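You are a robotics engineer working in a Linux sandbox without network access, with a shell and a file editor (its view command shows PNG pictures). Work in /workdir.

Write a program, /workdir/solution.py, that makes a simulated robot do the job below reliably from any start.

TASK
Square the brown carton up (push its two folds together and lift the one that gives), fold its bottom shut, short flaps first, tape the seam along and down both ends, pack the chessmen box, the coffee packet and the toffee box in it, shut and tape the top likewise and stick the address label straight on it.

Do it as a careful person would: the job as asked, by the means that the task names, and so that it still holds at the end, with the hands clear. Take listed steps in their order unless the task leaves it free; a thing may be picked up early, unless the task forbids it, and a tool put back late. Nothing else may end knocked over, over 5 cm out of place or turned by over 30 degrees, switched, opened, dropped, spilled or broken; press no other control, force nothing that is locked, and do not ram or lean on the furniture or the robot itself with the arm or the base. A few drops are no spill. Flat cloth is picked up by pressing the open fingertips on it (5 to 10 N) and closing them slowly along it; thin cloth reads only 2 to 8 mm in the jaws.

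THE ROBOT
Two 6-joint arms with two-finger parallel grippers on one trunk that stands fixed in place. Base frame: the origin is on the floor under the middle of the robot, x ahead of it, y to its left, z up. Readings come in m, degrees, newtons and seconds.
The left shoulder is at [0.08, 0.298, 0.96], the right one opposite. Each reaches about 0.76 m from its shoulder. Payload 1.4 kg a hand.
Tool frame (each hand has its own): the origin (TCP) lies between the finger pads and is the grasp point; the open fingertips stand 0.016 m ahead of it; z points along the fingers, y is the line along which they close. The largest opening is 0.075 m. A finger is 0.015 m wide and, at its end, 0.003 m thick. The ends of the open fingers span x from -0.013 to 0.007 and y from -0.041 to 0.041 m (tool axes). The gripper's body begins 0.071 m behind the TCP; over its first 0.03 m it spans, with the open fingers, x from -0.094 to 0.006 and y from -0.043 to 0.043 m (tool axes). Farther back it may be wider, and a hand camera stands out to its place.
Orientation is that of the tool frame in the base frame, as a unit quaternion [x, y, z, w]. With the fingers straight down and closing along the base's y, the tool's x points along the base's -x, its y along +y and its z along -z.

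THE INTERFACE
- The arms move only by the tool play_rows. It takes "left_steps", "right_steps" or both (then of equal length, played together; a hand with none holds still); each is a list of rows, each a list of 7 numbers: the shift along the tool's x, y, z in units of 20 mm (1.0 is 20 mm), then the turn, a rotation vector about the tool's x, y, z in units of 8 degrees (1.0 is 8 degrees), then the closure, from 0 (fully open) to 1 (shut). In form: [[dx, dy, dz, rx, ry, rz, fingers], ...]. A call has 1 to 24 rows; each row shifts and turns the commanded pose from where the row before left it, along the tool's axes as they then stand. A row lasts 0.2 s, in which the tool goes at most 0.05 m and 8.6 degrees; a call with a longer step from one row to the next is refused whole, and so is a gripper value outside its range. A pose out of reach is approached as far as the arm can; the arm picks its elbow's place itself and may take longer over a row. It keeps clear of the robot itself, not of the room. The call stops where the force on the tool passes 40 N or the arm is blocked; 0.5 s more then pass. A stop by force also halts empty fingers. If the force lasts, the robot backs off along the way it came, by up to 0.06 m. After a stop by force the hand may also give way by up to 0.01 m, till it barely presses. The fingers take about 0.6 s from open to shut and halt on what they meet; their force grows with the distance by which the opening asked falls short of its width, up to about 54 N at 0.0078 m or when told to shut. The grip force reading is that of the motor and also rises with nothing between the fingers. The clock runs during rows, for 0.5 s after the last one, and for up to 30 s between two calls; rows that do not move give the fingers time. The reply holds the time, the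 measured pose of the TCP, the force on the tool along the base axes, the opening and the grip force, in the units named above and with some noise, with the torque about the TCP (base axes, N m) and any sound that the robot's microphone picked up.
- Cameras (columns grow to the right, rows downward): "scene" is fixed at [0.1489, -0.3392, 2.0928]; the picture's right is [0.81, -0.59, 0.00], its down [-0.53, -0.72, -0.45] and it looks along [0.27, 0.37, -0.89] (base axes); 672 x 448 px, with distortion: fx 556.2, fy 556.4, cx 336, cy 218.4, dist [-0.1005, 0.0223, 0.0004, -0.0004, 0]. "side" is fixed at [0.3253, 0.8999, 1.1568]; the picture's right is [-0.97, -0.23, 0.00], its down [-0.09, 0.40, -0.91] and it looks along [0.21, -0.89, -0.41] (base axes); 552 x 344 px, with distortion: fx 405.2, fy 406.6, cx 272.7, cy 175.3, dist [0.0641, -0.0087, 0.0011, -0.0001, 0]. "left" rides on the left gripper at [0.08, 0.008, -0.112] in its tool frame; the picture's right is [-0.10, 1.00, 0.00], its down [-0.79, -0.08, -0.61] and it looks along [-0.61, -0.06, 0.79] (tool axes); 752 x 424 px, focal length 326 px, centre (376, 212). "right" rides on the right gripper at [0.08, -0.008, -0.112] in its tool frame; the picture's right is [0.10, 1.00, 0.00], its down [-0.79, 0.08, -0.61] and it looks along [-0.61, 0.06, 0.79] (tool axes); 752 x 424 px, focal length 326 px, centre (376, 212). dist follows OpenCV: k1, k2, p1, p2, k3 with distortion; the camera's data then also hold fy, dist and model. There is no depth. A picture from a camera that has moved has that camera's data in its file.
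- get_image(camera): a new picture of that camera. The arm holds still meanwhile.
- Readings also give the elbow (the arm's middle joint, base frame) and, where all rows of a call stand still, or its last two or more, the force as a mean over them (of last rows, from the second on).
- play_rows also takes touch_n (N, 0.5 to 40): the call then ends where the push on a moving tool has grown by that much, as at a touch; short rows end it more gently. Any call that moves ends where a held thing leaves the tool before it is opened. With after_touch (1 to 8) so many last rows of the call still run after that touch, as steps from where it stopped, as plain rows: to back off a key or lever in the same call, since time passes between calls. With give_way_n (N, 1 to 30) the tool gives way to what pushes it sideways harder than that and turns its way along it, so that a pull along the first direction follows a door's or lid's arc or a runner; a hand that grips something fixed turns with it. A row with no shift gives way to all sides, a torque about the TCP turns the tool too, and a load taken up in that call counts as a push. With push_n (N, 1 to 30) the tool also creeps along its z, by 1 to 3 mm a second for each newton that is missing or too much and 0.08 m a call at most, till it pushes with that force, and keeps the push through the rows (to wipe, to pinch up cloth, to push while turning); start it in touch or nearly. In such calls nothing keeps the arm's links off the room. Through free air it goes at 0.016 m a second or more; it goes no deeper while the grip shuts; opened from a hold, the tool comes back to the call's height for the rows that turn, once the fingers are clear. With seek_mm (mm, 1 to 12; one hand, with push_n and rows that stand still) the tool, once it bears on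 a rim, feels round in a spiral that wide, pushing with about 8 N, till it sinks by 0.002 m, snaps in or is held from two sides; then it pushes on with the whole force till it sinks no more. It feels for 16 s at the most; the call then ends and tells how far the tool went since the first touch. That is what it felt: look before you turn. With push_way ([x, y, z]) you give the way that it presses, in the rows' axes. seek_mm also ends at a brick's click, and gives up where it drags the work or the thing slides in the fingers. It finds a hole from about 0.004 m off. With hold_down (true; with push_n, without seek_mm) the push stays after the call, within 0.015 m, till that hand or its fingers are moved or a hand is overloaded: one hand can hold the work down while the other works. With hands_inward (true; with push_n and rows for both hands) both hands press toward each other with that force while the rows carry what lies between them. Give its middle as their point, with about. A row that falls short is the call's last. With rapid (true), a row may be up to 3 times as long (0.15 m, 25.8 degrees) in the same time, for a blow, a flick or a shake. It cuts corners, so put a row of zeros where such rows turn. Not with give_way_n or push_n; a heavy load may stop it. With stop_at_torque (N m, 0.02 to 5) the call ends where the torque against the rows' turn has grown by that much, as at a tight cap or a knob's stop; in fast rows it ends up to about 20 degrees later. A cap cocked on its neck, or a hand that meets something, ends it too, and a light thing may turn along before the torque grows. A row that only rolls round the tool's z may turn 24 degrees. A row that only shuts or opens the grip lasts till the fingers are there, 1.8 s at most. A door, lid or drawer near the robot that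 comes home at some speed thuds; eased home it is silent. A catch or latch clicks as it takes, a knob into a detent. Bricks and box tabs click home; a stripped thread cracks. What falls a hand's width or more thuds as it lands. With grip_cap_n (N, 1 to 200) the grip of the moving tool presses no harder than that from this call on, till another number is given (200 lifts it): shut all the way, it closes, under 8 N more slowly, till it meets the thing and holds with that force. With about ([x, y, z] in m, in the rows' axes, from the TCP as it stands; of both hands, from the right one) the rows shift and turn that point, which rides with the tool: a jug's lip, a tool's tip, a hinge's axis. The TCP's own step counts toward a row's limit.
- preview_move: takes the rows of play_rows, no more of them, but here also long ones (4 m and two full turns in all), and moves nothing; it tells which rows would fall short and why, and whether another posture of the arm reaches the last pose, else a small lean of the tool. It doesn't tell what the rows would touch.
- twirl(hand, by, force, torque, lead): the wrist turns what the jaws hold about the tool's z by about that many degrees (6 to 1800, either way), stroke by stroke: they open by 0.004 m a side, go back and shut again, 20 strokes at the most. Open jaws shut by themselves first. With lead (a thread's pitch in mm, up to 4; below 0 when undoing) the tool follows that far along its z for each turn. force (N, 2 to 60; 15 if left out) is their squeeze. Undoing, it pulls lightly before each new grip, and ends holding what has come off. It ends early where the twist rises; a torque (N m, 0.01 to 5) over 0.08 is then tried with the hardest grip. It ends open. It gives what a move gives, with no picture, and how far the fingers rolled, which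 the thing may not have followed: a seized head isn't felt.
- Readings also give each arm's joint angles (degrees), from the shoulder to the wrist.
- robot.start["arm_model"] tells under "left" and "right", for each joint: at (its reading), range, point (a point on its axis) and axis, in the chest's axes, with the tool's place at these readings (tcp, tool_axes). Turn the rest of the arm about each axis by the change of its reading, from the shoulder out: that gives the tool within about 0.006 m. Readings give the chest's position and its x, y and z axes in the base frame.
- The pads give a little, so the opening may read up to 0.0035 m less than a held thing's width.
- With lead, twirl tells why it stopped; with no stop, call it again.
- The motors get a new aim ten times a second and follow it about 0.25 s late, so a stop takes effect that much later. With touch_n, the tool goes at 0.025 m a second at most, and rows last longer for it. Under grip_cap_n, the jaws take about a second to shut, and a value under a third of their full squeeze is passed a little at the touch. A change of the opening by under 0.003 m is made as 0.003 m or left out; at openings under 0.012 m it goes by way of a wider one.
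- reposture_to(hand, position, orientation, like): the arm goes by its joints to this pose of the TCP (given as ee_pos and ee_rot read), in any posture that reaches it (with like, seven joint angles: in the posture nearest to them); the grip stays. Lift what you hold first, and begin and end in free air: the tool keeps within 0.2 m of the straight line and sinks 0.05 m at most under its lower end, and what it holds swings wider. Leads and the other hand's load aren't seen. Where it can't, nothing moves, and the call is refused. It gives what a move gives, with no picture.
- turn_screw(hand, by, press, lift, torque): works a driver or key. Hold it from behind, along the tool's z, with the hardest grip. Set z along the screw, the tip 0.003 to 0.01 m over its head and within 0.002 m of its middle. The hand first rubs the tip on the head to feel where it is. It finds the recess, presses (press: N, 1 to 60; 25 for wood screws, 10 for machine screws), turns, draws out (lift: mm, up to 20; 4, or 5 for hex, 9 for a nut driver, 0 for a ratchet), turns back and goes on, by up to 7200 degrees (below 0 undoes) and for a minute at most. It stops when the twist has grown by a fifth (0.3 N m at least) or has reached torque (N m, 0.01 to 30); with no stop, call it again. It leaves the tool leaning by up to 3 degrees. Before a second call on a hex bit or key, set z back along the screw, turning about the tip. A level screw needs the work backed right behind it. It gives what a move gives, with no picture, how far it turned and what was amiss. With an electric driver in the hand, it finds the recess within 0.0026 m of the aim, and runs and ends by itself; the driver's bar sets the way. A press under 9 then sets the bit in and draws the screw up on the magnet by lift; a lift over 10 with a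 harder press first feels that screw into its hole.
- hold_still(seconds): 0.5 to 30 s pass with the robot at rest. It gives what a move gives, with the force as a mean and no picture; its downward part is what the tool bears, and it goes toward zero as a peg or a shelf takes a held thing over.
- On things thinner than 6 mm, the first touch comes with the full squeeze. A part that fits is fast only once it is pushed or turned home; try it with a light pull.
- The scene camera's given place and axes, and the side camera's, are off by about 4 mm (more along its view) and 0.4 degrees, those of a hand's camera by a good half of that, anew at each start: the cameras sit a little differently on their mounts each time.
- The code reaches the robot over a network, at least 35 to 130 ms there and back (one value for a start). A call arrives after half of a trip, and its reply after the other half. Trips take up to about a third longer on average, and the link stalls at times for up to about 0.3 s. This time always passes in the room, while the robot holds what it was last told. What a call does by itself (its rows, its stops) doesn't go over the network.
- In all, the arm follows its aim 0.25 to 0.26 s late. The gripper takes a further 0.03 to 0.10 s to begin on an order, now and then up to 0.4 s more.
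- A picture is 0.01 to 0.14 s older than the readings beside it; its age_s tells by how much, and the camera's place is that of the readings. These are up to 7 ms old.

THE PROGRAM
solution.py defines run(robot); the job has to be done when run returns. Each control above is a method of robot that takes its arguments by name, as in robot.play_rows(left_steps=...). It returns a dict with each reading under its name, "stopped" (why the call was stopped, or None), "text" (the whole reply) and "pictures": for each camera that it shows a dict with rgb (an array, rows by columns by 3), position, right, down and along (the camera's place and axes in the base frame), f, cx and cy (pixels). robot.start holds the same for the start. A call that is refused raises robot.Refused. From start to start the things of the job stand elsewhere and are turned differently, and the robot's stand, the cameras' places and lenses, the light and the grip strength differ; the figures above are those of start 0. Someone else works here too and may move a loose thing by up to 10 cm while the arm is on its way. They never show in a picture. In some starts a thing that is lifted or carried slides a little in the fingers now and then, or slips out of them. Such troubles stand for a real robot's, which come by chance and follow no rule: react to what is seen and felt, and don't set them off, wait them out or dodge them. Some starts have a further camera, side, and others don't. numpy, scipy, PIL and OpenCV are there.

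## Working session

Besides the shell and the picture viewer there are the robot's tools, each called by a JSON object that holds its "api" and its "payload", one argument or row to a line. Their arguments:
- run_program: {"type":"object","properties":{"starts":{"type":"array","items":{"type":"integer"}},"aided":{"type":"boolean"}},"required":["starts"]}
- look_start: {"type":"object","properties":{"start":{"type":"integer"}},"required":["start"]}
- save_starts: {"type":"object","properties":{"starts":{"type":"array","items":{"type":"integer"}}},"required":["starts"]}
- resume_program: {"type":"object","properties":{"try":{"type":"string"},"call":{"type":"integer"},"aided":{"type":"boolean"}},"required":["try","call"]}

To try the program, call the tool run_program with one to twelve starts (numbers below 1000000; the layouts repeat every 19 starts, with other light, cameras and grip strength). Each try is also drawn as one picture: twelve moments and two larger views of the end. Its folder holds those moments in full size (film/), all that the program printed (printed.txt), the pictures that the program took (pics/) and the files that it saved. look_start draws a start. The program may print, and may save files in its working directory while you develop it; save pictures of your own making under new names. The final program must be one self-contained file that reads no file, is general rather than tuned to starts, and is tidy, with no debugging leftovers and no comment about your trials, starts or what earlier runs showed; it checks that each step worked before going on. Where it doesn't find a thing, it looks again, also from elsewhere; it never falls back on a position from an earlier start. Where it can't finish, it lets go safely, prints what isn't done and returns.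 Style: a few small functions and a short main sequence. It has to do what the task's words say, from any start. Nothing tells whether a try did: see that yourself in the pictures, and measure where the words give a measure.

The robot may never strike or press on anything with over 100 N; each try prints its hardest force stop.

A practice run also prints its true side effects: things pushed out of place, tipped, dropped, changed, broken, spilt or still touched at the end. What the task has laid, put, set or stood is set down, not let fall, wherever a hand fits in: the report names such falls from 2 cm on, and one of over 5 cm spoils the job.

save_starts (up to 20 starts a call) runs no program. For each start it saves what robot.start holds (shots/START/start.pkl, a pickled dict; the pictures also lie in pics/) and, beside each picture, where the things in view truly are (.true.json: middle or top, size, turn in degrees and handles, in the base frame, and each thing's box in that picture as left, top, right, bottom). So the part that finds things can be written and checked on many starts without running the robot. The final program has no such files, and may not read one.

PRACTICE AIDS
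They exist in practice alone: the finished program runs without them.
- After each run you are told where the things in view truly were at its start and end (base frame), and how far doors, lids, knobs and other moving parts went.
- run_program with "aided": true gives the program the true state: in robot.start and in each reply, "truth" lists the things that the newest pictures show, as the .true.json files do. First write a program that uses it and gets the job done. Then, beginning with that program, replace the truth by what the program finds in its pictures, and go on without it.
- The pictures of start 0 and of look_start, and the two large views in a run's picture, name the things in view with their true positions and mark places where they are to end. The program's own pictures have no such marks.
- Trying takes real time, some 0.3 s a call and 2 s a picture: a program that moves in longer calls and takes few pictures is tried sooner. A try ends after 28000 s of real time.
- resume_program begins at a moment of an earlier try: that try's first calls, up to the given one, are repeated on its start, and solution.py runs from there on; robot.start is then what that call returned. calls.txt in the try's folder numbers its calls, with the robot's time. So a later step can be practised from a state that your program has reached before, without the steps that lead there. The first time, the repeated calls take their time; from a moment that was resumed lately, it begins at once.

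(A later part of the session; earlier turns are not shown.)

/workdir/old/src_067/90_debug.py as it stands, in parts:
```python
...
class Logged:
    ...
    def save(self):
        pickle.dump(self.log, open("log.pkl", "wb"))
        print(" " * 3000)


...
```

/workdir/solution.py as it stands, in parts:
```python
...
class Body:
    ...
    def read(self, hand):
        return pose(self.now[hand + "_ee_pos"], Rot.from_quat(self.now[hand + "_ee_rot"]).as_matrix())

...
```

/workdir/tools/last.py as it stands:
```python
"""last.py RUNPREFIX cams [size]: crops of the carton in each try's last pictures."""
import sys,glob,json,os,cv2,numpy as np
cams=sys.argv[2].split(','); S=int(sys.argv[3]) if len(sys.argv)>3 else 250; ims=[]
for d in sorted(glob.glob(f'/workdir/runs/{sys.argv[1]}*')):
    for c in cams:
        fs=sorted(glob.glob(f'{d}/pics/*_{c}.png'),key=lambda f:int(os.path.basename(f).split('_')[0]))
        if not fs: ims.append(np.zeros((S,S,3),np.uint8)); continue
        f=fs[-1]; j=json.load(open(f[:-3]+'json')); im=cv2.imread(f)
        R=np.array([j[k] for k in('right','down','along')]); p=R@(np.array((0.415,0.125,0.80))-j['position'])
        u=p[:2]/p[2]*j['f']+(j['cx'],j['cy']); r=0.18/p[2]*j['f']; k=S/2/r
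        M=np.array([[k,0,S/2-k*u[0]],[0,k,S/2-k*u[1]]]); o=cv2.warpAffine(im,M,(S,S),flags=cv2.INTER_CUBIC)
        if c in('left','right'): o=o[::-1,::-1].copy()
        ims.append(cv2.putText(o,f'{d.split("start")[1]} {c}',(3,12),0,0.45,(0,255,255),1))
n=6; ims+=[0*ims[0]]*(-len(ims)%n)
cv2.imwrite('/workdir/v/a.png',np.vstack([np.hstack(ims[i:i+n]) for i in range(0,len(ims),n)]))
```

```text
truly, parts that move: brown carton front bottom flap turns from 90 (shut) to 0 (open) degrees: 0 at the start, -0.2 to 90.3 on the way, 90.2 at the end; brown carton back bottom flap turns from 90 (shut) to 0 (open) degrees: 0 at the start, -11.2 to 90.3 on the way, 90 at the end; brown carton left bottom flap turns from 90 (shut) to 0 (open) degrees: 0 at the start, -0.1 to 148.4 on the way, 89.7 at the end; brown carton right bottom flap turns from 90 (shut) to 0 (open) degrees: -0 at the start, -0.1 to 97.8 on the way, 89.9 at the end; brown carton back wall turns from 90 (shut) to 0 (open) degrees: 178 at the start, 45 to 178 on the way, 92.6 at the end; brown carton left wall turns from 90 (shut) to 0 (open) degrees: 2 at the start, 2 to 135 on the way, 87.4 at the end; brown carton right wall turns from 90 (shut) to 0 (open) degrees: 2 at the start, 2 to 135 on the way, 87.4 at the end; brown carton front top flap turns from 90 (shut) to 0 (open) degrees: 0 at the start, -10.2 to 90.4 on the way, 90.3 at the end
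Trouble: stopped in row 9 (left hand): the force on the tool passed its limit at 40 N (the readings are from after the stop); the commanded pose is now the measured one
Trouble: there is no free way for the right hand
Trouble: stopped in row 2 (right hand): the held thing left the tool; the commanded pose is now the measured one

start 223: the program ran to its end; ended at 1376 s after 831 calls; force stops 0; side effects: none; picture: runs/124_start223/film.png
truly, at the start (base frame, m): brown carton middle [0.356, 0.195, 0.742], turned -103.0 degrees; chessmen box middle [0.469, -0.153, 0.761], turned 91.0 degrees; brown carton inside top [0.313, 0.205, 0.818], turned -103.0 degrees; coffee packet middle [0.48, -0.323, 0.76], turned 38.0 degrees; toffee box middle [0.509, 0.021, 0.757], turned -3.0 degrees; address label middle [0.23, -0.177, 0.815], turned -94.0 degrees; brown carton left bottom flap middle [0.282, 0.249, 0.748], turned to 0.0 degrees (shut 90.0, open 0.0); brown carton front bottom flap middle [0.27, 0.215, 0.742], turned to 0.0 degrees (shut 90.0, open 0.0); brown carton left wall middle [0.364, 0.229, 0.748], turned to 2.0 degrees (shut 90.0, open 0.0); brown carton back bottom flap middle [0.236, 0.07, 0.751], turned to 0.0 degrees (shut 90.0, open 0.0); brown carton back wall middle [0.322, 0.049, 0.751], turned to 178.0 degrees (shut 90.0, open 0.0); brown carton left top flap middle [0.447, 0.21, 0.748], turned to 0.0 degrees (shut 90.0, open 0.0); brown carton front top flap middle [0.443, 0.175, 0.742], turned to 0.0 degrees (shut 90.0, open 0.0); brown carton back top flap middle [0.408, 0.029, 0.751], turned to 0.0 degrees (shut 90.0, open 0.0); brown carton right top flap middle [0.397, -0.004, 0.744], turned to -0.0 degrees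 (shut 90.0, open 0.0); label feeder middle [0.256, -0.178, 0.777], turned -94.0 degrees
truly, at the end (base frame, m): brown carton middle [0.466, 0.067, 0.792], turned -132.0 degrees; address label middle [0.426, 0.102, 0.845], turned -43.0 degrees; brown carton back top flap middle [0.379, 0.143, 0.843], turned to 90.3 degrees (shut 90.0, open 0.0); red tape gun middle [0.358, 0.451, 0.769], turned 10.0 degrees; label feeder middle [0.295, -0.173, 0.777], turned -71.0 degrees; brown carton back wall middle [0.351, 0.169, 0.792], turned to 90.8 degrees (shut 90.0, open 0.0); brown carton left top flap middle [0.458, 0.173, 0.838], turned to 91.7 degrees (shut 90.0, open 0.0); brown carton left wall middle [0.483, 0.201, 0.792], turned to 89.2 degrees (shut 90.0, open 0.0); brown carton front top flap middle [0.438, 0.093, 0.843], turned to 90.3 degrees (shut 90.0, open 0.0); brown carton right top flap middle [0.359, 0.064, 0.839], turned to 90.0 degrees (shut 90.0, open 0.0); brown carton back bottom flap middle [0.379, 0.143, 0.742], turned to 90.0 degrees (shut 90.0, open 0.0); brown carton right wall middle [0.333, 0.035, 0.792], turned to 89.2 degrees (shut 90.0, open 0.0)
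truly, parts that move: brown carton left bottom flap turns from 90 (shut) to 0 (open) degrees: 0 at the start, 0 to 152 on the way, 89.7 at the end; brown carton front bottom flap turns from 90 (shut) to 0 (open) degrees: 0 at the start, -1.3 to 90.4 on the way, 90.2 at the end; brown carton left wall turns from 90 (shut) to 0 (open) degrees: 2 at the start, 2 to 135 on the way, 89.2 at the end; brown carton back bottom flap turns from 90 (shut) to 0 (open) degrees: 0 at the start, -11.9 to 90.3 on the way, 90 at the end; brown carton back wall turns from 90 (shut) to 0 (open) degrees: 178 at the start, 45 to 178 on the way, 90.8 at the end; brown carton left top flap turns from 90 (shut) to 0 (open) degrees: 0 at the start, 0 to 151.7 on the way, 91.7 at the end; brown carton front top flap turns from 90 (shut) to 0 (open) degrees: 0 at the start, -10.8 to 90.3 on the way, 90.3 at the end; brown carton back top flap turns from 90 (shut) to 0 (open) degrees: 0 at the start, -4.6 to 90.4 on the way, 90.3 at the end
Trouble: the long flap catches on a short one
Trouble: the coffee packet is out of sight

start 226: the program ran to its end; ended at 1315 s after 806 calls; force stops 0; side effects: none; picture: runs/124_start226/film.png
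truly, at the start (base frame, m): brown carton middle [0.382, 0.293, 0.742], turned -80.0 degrees; chessmen box middle [0.572, -0.092, 0.761], turned 110.0 degrees; brown carton inside top [0.338, 0.285, 0.818], turned -80.0 degrees; coffee packet middle [0.538, -0.286, 0.76], turned -136.0 degrees; toffee box middle [0.619, 0.232, 0.757], turned 152.0 degrees; address label middle [0.374, -0.084, 0.815], turned -121.0 degrees; brown carton front bottom flap middle [0.295, 0.277, 0.742], turned to 0.0 degrees (shut 90.0, open 0.0); brown carton left bottom flap middle [0.292, 0.312, 0.748], turned to 0.0 degrees (shut 90.0, open 0.0); brown carton left wall middle [0.376, 0.327, 0.748], turned to 2.0 degrees (shut 90.0, open 0.0); brown carton back bottom flap middle [0.321, 0.13, 0.751], turned to 0.0 degrees (shut 90.0, open 0.0); brown carton back wall middle [0.409, 0.145, 0.751], turned to 178.0 degrees (shut 90.0, open 0.0); brown carton left top flap middle [0.459, 0.342, 0.748], turned to 0.0 degrees (shut 90.0, open 0.0); brown carton front top flap middle [0.469, 0.309, 0.742], turned to 0.0 degrees (shut 90.0, open 0.0); brown carton back top flap middle [0.496, 0.161, 0.751], turned to 0.0 degrees (shut 90.0, open 0.0); brown carton right top flap middle [0.498, 0.126, 0.744], turned to -0.0 degrees (shut 90.0, open 0.0); label feeder middle [0.396, -0.097, 0.777], turned -121.0 degrees
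truly, at the end (base frame, m): brown carton middle [0.483, 0.084, 0.792], turned -134.0 degrees; address label middle [0.439, 0.119, 0.845], turned -45.0 degrees; brown carton back top flap middle [0.396, 0.161, 0.843], turned to 90.3 degrees (shut 90.0, open 0.0); brown carton back wall middle [0.369, 0.187, 0.792], turned to 92.3 degrees (shut 90.0, open 0.0); brown carton left top flap middle [0.478, 0.187, 0.838], turned to 91.5 degrees (shut 90.0, open 0.0); brown carton left wall middle [0.504, 0.216, 0.792], turned to 87.7 degrees (shut 90.0, open 0.0); brown carton right top flap middle [0.373, 0.084, 0.839], turned to 90.0 degrees (shut 90.0, open 0.0); label feeder middle [0.43, -0.109, 0.777], turned -101.0 degrees; brown carton front top flap middle [0.455, 0.111, 0.843], turned to 90.3 degrees (shut 90.0, open 0.0); brown carton back bottom flap middle [0.396, 0.161, 0.742], turned to 90.0 degrees (shut 90.0, open 0.0); red tape gun middle [0.48, 0.546, 0.769], turned 12.0 degrees; brown carton right wall middle [0.347, 0.056, 0.792], turned to 87.7 degrees (shut 90.0, open 0.0)
truly, parts that move: brown carton front bottom flap turns from 90 (shut) to 0 (open) degrees: 0 at the start, -1.6 to 90.3 on the way, 90.2 at the end; brown carton left bottom flap turns from 90 (shut) to 0 (open) degrees: 0 at the start, 0 to 148.4 on the way, 89.7 at the end; brown carton left wall turns from 90 (shut) to 0 (open) degrees: 2 at the start, 2 to 135 on the way, 87.7 at the end; brown carton back bottom flap turns from 90 (shut) to 0 (open) degrees: 0 at the start, -10.6 to 90.3 on the way, 90 at the end; brown carton back wall turns from 90 (shut) to 0 (open) degrees: 178 at the start, 45 to 178 on the way, 92.3 at the end; brown carton left top flap turns from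 90 (shut) to 0 (open) degrees: 0 at the start, 0 to 151.5 on the way, 91.5 at the end; brown carton front top flap turns from 90 (shut) to 0 (open) degrees: 0 at the start, -10 to 90.4 on the way, 90.3 at the end; brown carton back top flap turns from 90 (shut) to 0 (open) degrees: 0 at the start, -4.3 to 90.4 on the way, 90.3 at the end
Trouble: stopped in row 3 (left hand): the held thing left the tool; the commanded pose is now the measured one
Trouble: the coffee packet has moved

start 227: the program ran to its end; ended at 1131 s after 698 calls; force stops 0; side effects: none; picture: runs/124_start227/film.png
truly, at the start (base frame, m): brown carton middle [0.437, 0.249, 0.742], turned -103.0 degrees; chessmen box middle [0.671, 0.142, 0.761], turned 169.0 degrees; brown carton inside top [0.393, 0.259, 0.818], turned -103.0 degrees; coffee packet middle [0.688, -0.078, 0.76], turned 83.0 degrees; toffee box middle [0.59, -0.15, 0.757], turned -128.0 degrees; address label middle [0.387, -0.135, 0.815], turned -58.0 degrees; brown carton front bottom flap middle [0.35, 0.269, 0.742], turned to 0.0 degrees (shut 90.0, open 0.0); brown carton left bottom flap middle [0.362, 0.302, 0.748], turned to 0.0 degrees (shut 90.0, open 0.0); brown carton back bottom flap middle [0.316, 0.123, 0.751], turned to 0.0 degrees (shut 90.0, open 0.0); brown carton left wall middle [0.445, 0.283, 0.748], turned to 2.0 degrees (shut 90.0, open 0.0); brown carton back wall middle [0.403, 0.103, 0.751], turned to 178.0 degrees (shut 90.0, open 0.0); brown carton right bottom flap middle [0.312, 0.087, 0.744], turned to -0.0 degrees (shut 90.0, open 0.0); brown carton right wall middle [0.395, 0.068, 0.744], turned to 2.0 degrees (shut 90.0, open 0.0); brown carton front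 top flap middle [0.523, 0.229, 0.742], turned to 0.0 degrees (shut 90.0, open 0.0); brown carton left top flap middle [0.527, 0.264, 0.748], turned to 0.0 degrees (shut 90.0, open 0.0); brown carton back top flap middle [0.489, 0.083, 0.751], turned to 0.0 degrees (shut 90.0, open 0.0)
truly, at the end (base frame, m): brown carton middle [0.462, 0.063, 0.792], turned -133.0 degrees; address label middle [0.422, 0.091, 0.845], turned -43.0 degrees; brown carton back top flap middle [0.373, 0.137, 0.843], turned to 90.3 degrees (shut 90.0, open 0.0); brown carton left top flap middle [0.454, 0.166, 0.838], turned to 91.7 degrees (shut 90.0, open 0.0); brown carton back wall middle [0.345, 0.163, 0.792], turned to 92.6 degrees (shut 90.0, open 0.0); brown carton left wall middle [0.479, 0.195, 0.792], turned to 87.4 degrees (shut 90.0, open 0.0); label feeder middle [0.409, -0.121, 0.777], turned -58.0 degrees; brown carton front top flap middle [0.434, 0.089, 0.843], turned to 90.3 degrees (shut 90.0, open 0.0); brown carton right top flap middle [0.352, 0.06, 0.839], turned to 90.0 degrees (shut 90.0, open 0.0); brown carton back bottom flap middle [0.373, 0.137, 0.742], turned to 90.0 degrees (shut 90.0, open 0.0); brown carton right wall middle [0.327, 0.031, 0.792], turned to 87.4 degrees (shut 90.0, open 0.0); red tape gun middle [0.589, 0.505, 0.769], turned 15.0 degrees
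truly, parts that move: brown carton front bottom flap turns from 90 (shut) to 0 (open) degrees: 0 at the start, -1.7 to 90.4 on the way, 90.2 at the end; brown carton left bottom flap turns from 90 (shut) to 0 (open) degrees: 0 at the start, 0 to 150.8 on the way, 89.7 at the end; brown carton back bottom flap turns from 90 (shut) to 0 (open) degrees: 0 at the start, -10.7 to 90.3 on the way, 90 at the end; brown carton left wall turns from 90 (shut) to 0 (open) degrees: 2 at the start, 2 to 135 on the way, 87.4 at the end; brown carton back wall turns from 90 (shut) to 0 (open) degrees: 178 at the start, 45 to 178 on the way, 92.6 at the end; brown carton right bottom flap turns from 90 (shut) to 0 (open) degrees: -0 at the start, -0 to 97.8 on the way, 89.7 at the end; brown carton right wall turns from 90 (shut) to 0 (open) degrees: 2 at the start, 2 to 135 on the way, 87.4 at the end; brown carton front top flap turns from 90 (shut) to 0 (open) degrees: 0 at the start, -10.8 to 90.3 on the way, 90.3 at the end
Trouble: stopped in row 4 (left hand): the held thing left the tool; the commanded pose is now the measured one
Trouble: the chessmen box has moved
```

```bash
cd /workdir; python3 tools/last.py 124 scene,side 230; cp v/a.png v/b.png; python3 - <<'E'
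from PIL import Image
import glob,os
d='runs/124_start191/pics/'
fs=sorted(glob.glob(d+'*.png'),key=lambda f:int(os.path.basename(f).split('_')[0]))
print([os.path.basename(f)[:-4] for f in fs[-12:]])
W=Image.new('RGB',(1344,800))
for i,f in enumerate(fs[-8:-4]):
    im=Image.open(f); im.thumbnail((672,400)); W.paste(im,(i%2*672,i//2*400))
W.save('v/a.png')
E
```

```text
['391_scene', '392_right', '393_left', '394_side', '401_scene', '402_right', '403_left', '404_side', '406_scene', '407_right', '408_left', '409_side']
```

View /workdir/v/b.png

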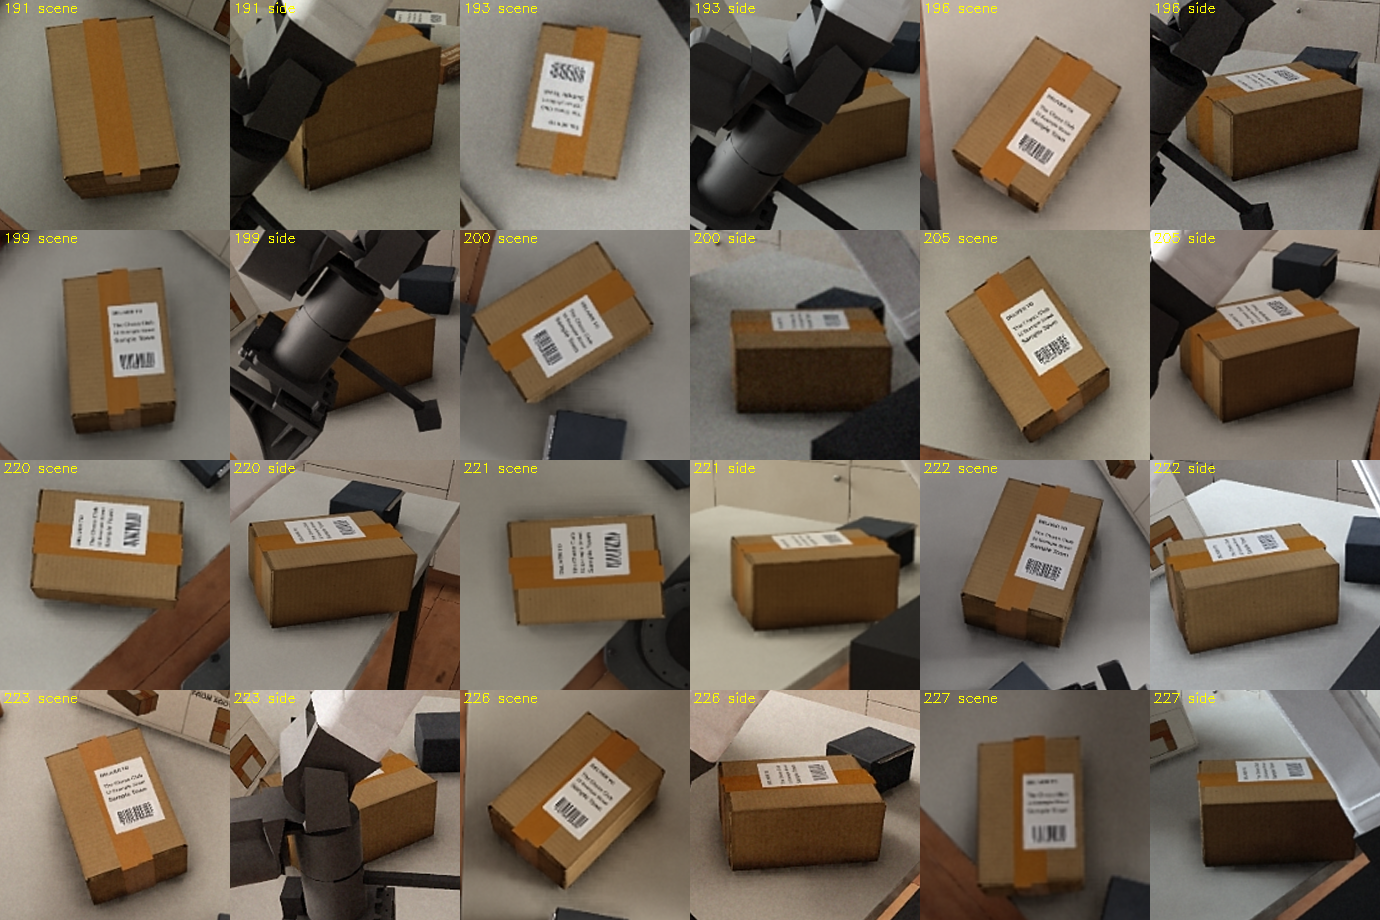

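View /workdir/v/a.png

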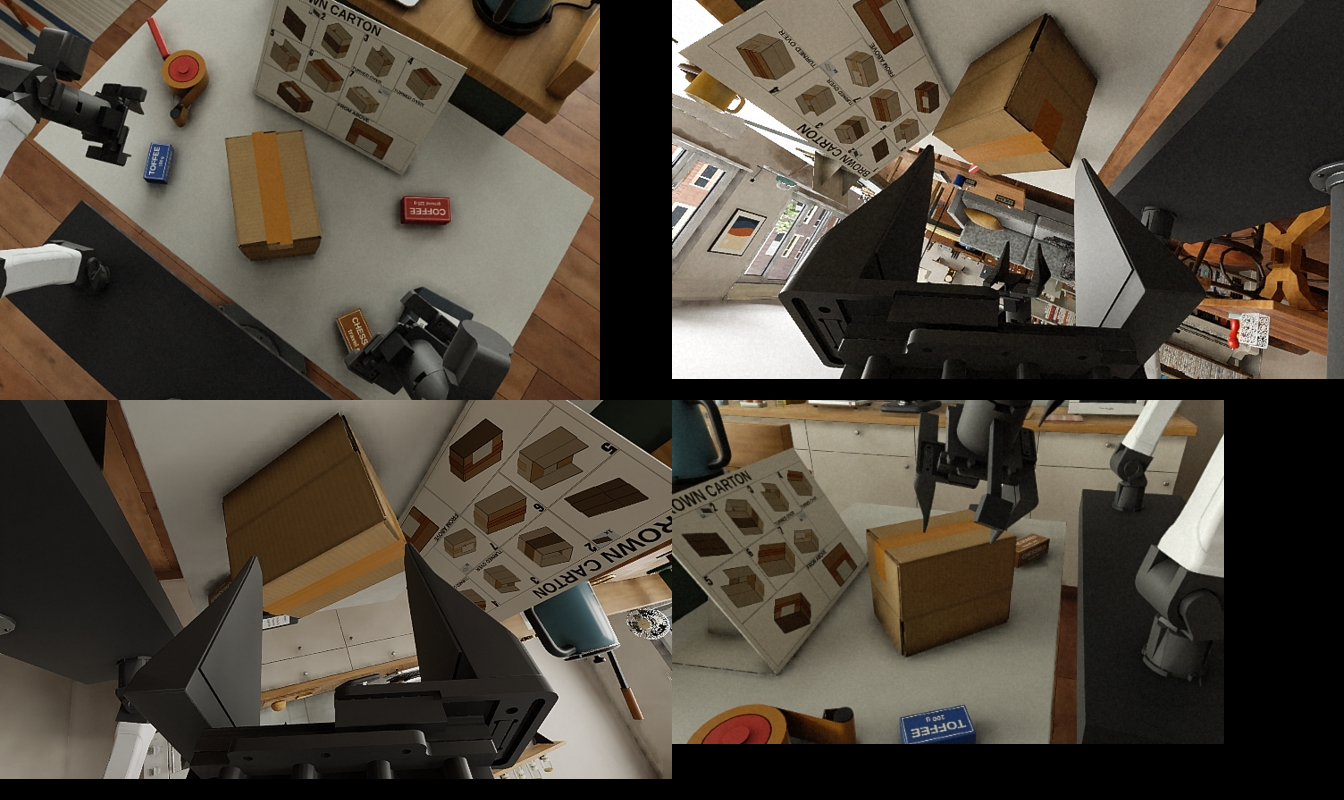

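```bash
cd /workdir && cmp solution.py old/final_124.py && echo same && wc -l solution.py && ls runs 2>/dev/null | tail -15; ls
```

```text
same
2062 solution.py
122_start198
122_start201
123_start174
124_start191
124_start193
124_start196
124_start199
124_start200
124_start205
124_start220
124_start221
124_start222
124_start223
124_start226
124_start227
__pycache__
exp
old
pics
runs
shots
solution.py
src
start0
tools
v
```

```bash
cd /workdir && grep -nEi "open\(|pickle|np\.load|imwrite|\.save\(|truth|dbg|debug|trial|start [0-9]|run [0-9]|earlier|layout|TODO|XXX" solution.py; echo ---imports; grep -nE "^(import|from) " solution.py; echo ---prints; grep -n "print(" solution.py; echo ---comments; grep -nE "#" solution.py | cut -c1-190; python3 -m pyflakes solution.py 2>&1 | head; python3 - <<'E'
import ast
t=ast.parse(open('/workdir/solution.py').read())
L=sorted(((n.end_lineno-n.lineno+1,n.name) for n in ast.walk(t) if isinstance(n,ast.FunctionDef)),reverse=True)
print(len(L),L[:8])
E
```

```text
---imports
8:import re
9:from contextlib import suppress
10:from functools import lru_cache, partial
11:from itertools import combinations, islice, product
12:from types import SimpleNamespace
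14:import cv2
15:import numpy as np
16:from scipy.ndimage import maximum_filter1d
17:from scipy.spatial.distance import cdist
18:from scipy.spatial.transform import Rotation as Rot
---prints
998:def footprint(T, *spans):
1934:    options = [({h: T @ w for h, w in ways.items()}, 1.5 * effort(T, ideal), footprint(T, *spans)) for T in places]
2005:            print("Trouble:", trouble)
2051:            print("Trouble:", trouble)
2062:            return print("Not done:", "; ".join(text for text, _ in STEPS[k:]))
---comments
21:# ---- Geometry, kinematics and motion ----
316:# ---- The room and ways through it ----
521:# ---- Fitting models to pictures ----
693:# ---- The carton ----
765:# ---- The other things ----
793:# ---- Looking and finding ----
980:# ---- Picking, putting and dragging ----
1100:# ---- Squaring the carton ----
1224:# ---- Moving and turning the carton ----
1354:# ---- Folding the flaps ----
1478:# ---- Taping ----
1620:# ---- Packing ----
1761:# ---- The label ----
1928:# ---- Places for the work ----
1984:# ---- The job ----
python3.13: No module named pyflakes
222 [(30, 'locate'), (30, 'fold_far'), (29, 'find_way'), (27, 'open_up'), (24, 'stand'), (23, 'outline'), (23, 'fold_long'), (22, 'calibrate')]
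```

```bash
cd /workdir && for d in 124_start*; do echo "== $d: $(ls $d | tr '\n' ' ')"; cut -c1-170 $d/printed.txt | tail -8; done
```

```text
== 124_start*: ls: cannot access '124_start*': No such file or directory
cut: '124_start*/printed.txt': No such file or directory
```

```bash
cd /workdir && for d in runs/124_start*; do echo "== $d: $(ls $d | tr '\n' ' ')"; cut -c1-170 $d/printed.txt | tail -10; done; sed -n 1,20p solution.py; sed -n 1984,2062p solution.py
```

```text
== runs/124_start191: calls.txt film film.png pics printed.txt solution.py 
Trouble: stopped in row 21 (left hand): the held thing left the tool; the commanded pose is now the measured one
Trouble: the left hand has no proper grip
Trouble: there is no free way for the left hand
Trouble: the left hand has no proper grip
Trouble: the left hand has no proper grip
Trouble: the left hand has no proper grip
Trouble: there is no free way for the left hand
Trouble: the left hand has no proper grip
Not done: shut and tape the bottom; lay the carton on its side; stand it on its bottom; pack the chessmen box; pack the coffee packet; pack the toffee box; shut and tape 
== runs/124_start193: calls.txt film film.png pics printed.txt solution.py 
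== runs/124_start196: calls.txt film film.png pics printed.txt solution.py 
== runs/124_start199: calls.txt film film.png pics printed.txt solution.py 
== runs/124_start200: calls.txt film film.png pics printed.txt solution.py 
Trouble: stopped in row 5 (right hand): the force on the tool passed its limit at 41 N (the readings are from after the stop); the commanded pose is now the measured one
== runs/124_start205: calls.txt film film.png pics printed.txt solution.py 
== runs/124_start220: calls.txt film film.png pics printed.txt solution.py 
Trouble: the long flap catches on a short one
Trouble: the carton has moved
== runs/124_start221: calls.txt film film.png pics printed.txt solution.py 
== runs/124_start222: calls.txt film film.png pics printed.txt solution.py 
Trouble: stopped in row 9 (left hand): the force on the tool passed its limit at 40 N (the readings are from after the stop); the commanded pose is now the measured one
Trouble: there is no free way for the right hand
Trouble: stopped in row 2 (right hand): the held thing left the tool; the commanded pose is now the measured one
== runs/124_start223: calls.txt film film.png pics printed.txt solution.py 
Trouble: the long flap catches on a short one
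Trouble: the coffee packet is out of sight
== runs/124_start226: calls.txt film film.png pics printed.txt solution.py 
Trouble: stopped in row 3 (left hand): the held thing left the tool; the commanded pose is now the measured one
Trouble: the coffee packet has moved
== runs/124_start227: calls.txt film film.png pics printed.txt solution.py 
Trouble: stopped in row 4 (left hand): the held thing left the tool; the commanded pose is now the measured one
Trouble: the chessmen box has moved
"""Square up a carton, tape its bottom, pack it, tape its top and label it.

The arms are first calibrated against their own pictures. Each step then begins with free hands and a fresh
look, checks itself by sight, touch or sound, and begins again if something went wrong.
Lengths are in metres, angles in degrees, forces in newtons; poses are 4 x 4 matrices in the base frame.
"""

import re
from contextlib import suppress
from functools import lru_cache, partial
from itertools import combinations, islice, product
from types import SimpleNamespace

import cv2
import numpy as np
from scipy.ndimage import maximum_filter1d
from scipy.spatial.distance import cdist
from scipy.spatial.transform import Rotation as Rot


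# ---- The job ----

def free_hand(b, room, hand):
    """Put back what is carried, let go of the carton and draw the hand back. Only the label stays in hand."""
    if hand in room.held and b.clamped.get(hand):
        put(b, room, hand, room.things[room.held[hand][0]].pose)
    elif hand in b.clamped or b.closure[hand] == 1 and b.opening(hand) > 0.001:
        let_go(b, room, hand, b.opening(hand) + 0.03)
        b.move(**{hand: back(b.goal[hand].T, 0.04)}, speed=0.08)
    if hand not in room.held:
        rest(b, room, hand)


def free_hands(b, room):
    """Stop pressing and free both hands; one that is stopped backs off and lets the other go first."""
    with suppress(Trouble):
        b.move(**{hand: b.goal[hand].T for hand in HANDS})
    for hand in HANDS * 3:
        try:
            free_hand(b, room, hand)
        except Trouble as trouble:
            print("Trouble:", trouble)
            T = b.goal[hand].T
            with suppress(Trouble):
                b.move(**{hand: pose((0, 0.03 * b.arm[hand].side, 0.015)) @ T if "other arm" in str(trouble) else back(T, 0.035)}, speed=0.18)
    for hand in HANDS:
        free_hand(b, room, hand)


def review(b, room):
    """See where everything is now."""
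    views = look(b)
    for name in [name for name in room.things if name in MODELS and not room.held]:
        guesses = postures(room) if name == "carton" else [room.things[name]]
        if not locate(room, name, views, guesses) and name in ("carton", *room.lost):
            find(b, room, name, *guesses)


def with_room(task):
    def step(b, room):
        make_room(b, room)
        task(b, room)
    return step


def put_gun_back(b, room):
    if effort(room.things["gun"].pose, room.homes["gun"]) > 0.08:
        move_gun(b, room, [room.homes["gun"]])
        rest(b, room, "left")


STEPS = [("find the things", survey), ("plan the work", plan_places), ("lay the carton ready", with_room(slide_flat)), ("square the carton", with_room(square)), ("stand it up", with_room(stand)),
         ("shut and tape the bottom", with_room(seal)), ("lay the carton on its side", with_room(lay)), ("stand it on its bottom", with_room(stand)),
         *((f"pack the {name}", partial(pack, name=name)) for name in GOODS),
         ("shut and tape the top", with_room(seal)), ("stick the label on", address), ("put the tape gun back", put_gun_back)]


def attempt(b, room, step):
    """Do a step from free hands and a fresh look; if something goes wrong, begin it again."""
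    for _ in range(6):
        try:
            if room.places:
                free_hands(b, room)
                review(b, room)
            step(b, room)
            return True
        except (Trouble, b.robot.Refused) as trouble:
            print("Trouble:", trouble)
    return False


def run(robot):
    b = Body(robot)
    room = Room(b)
    for k, (text, step) in enumerate(STEPS):
        if not attempt(b, room, step):
            with suppress(Trouble, b.robot.Refused):
                free_hands(b, room)
            return print("Not done:", "; ".join(text for text, _ in STEPS[k:]))
```

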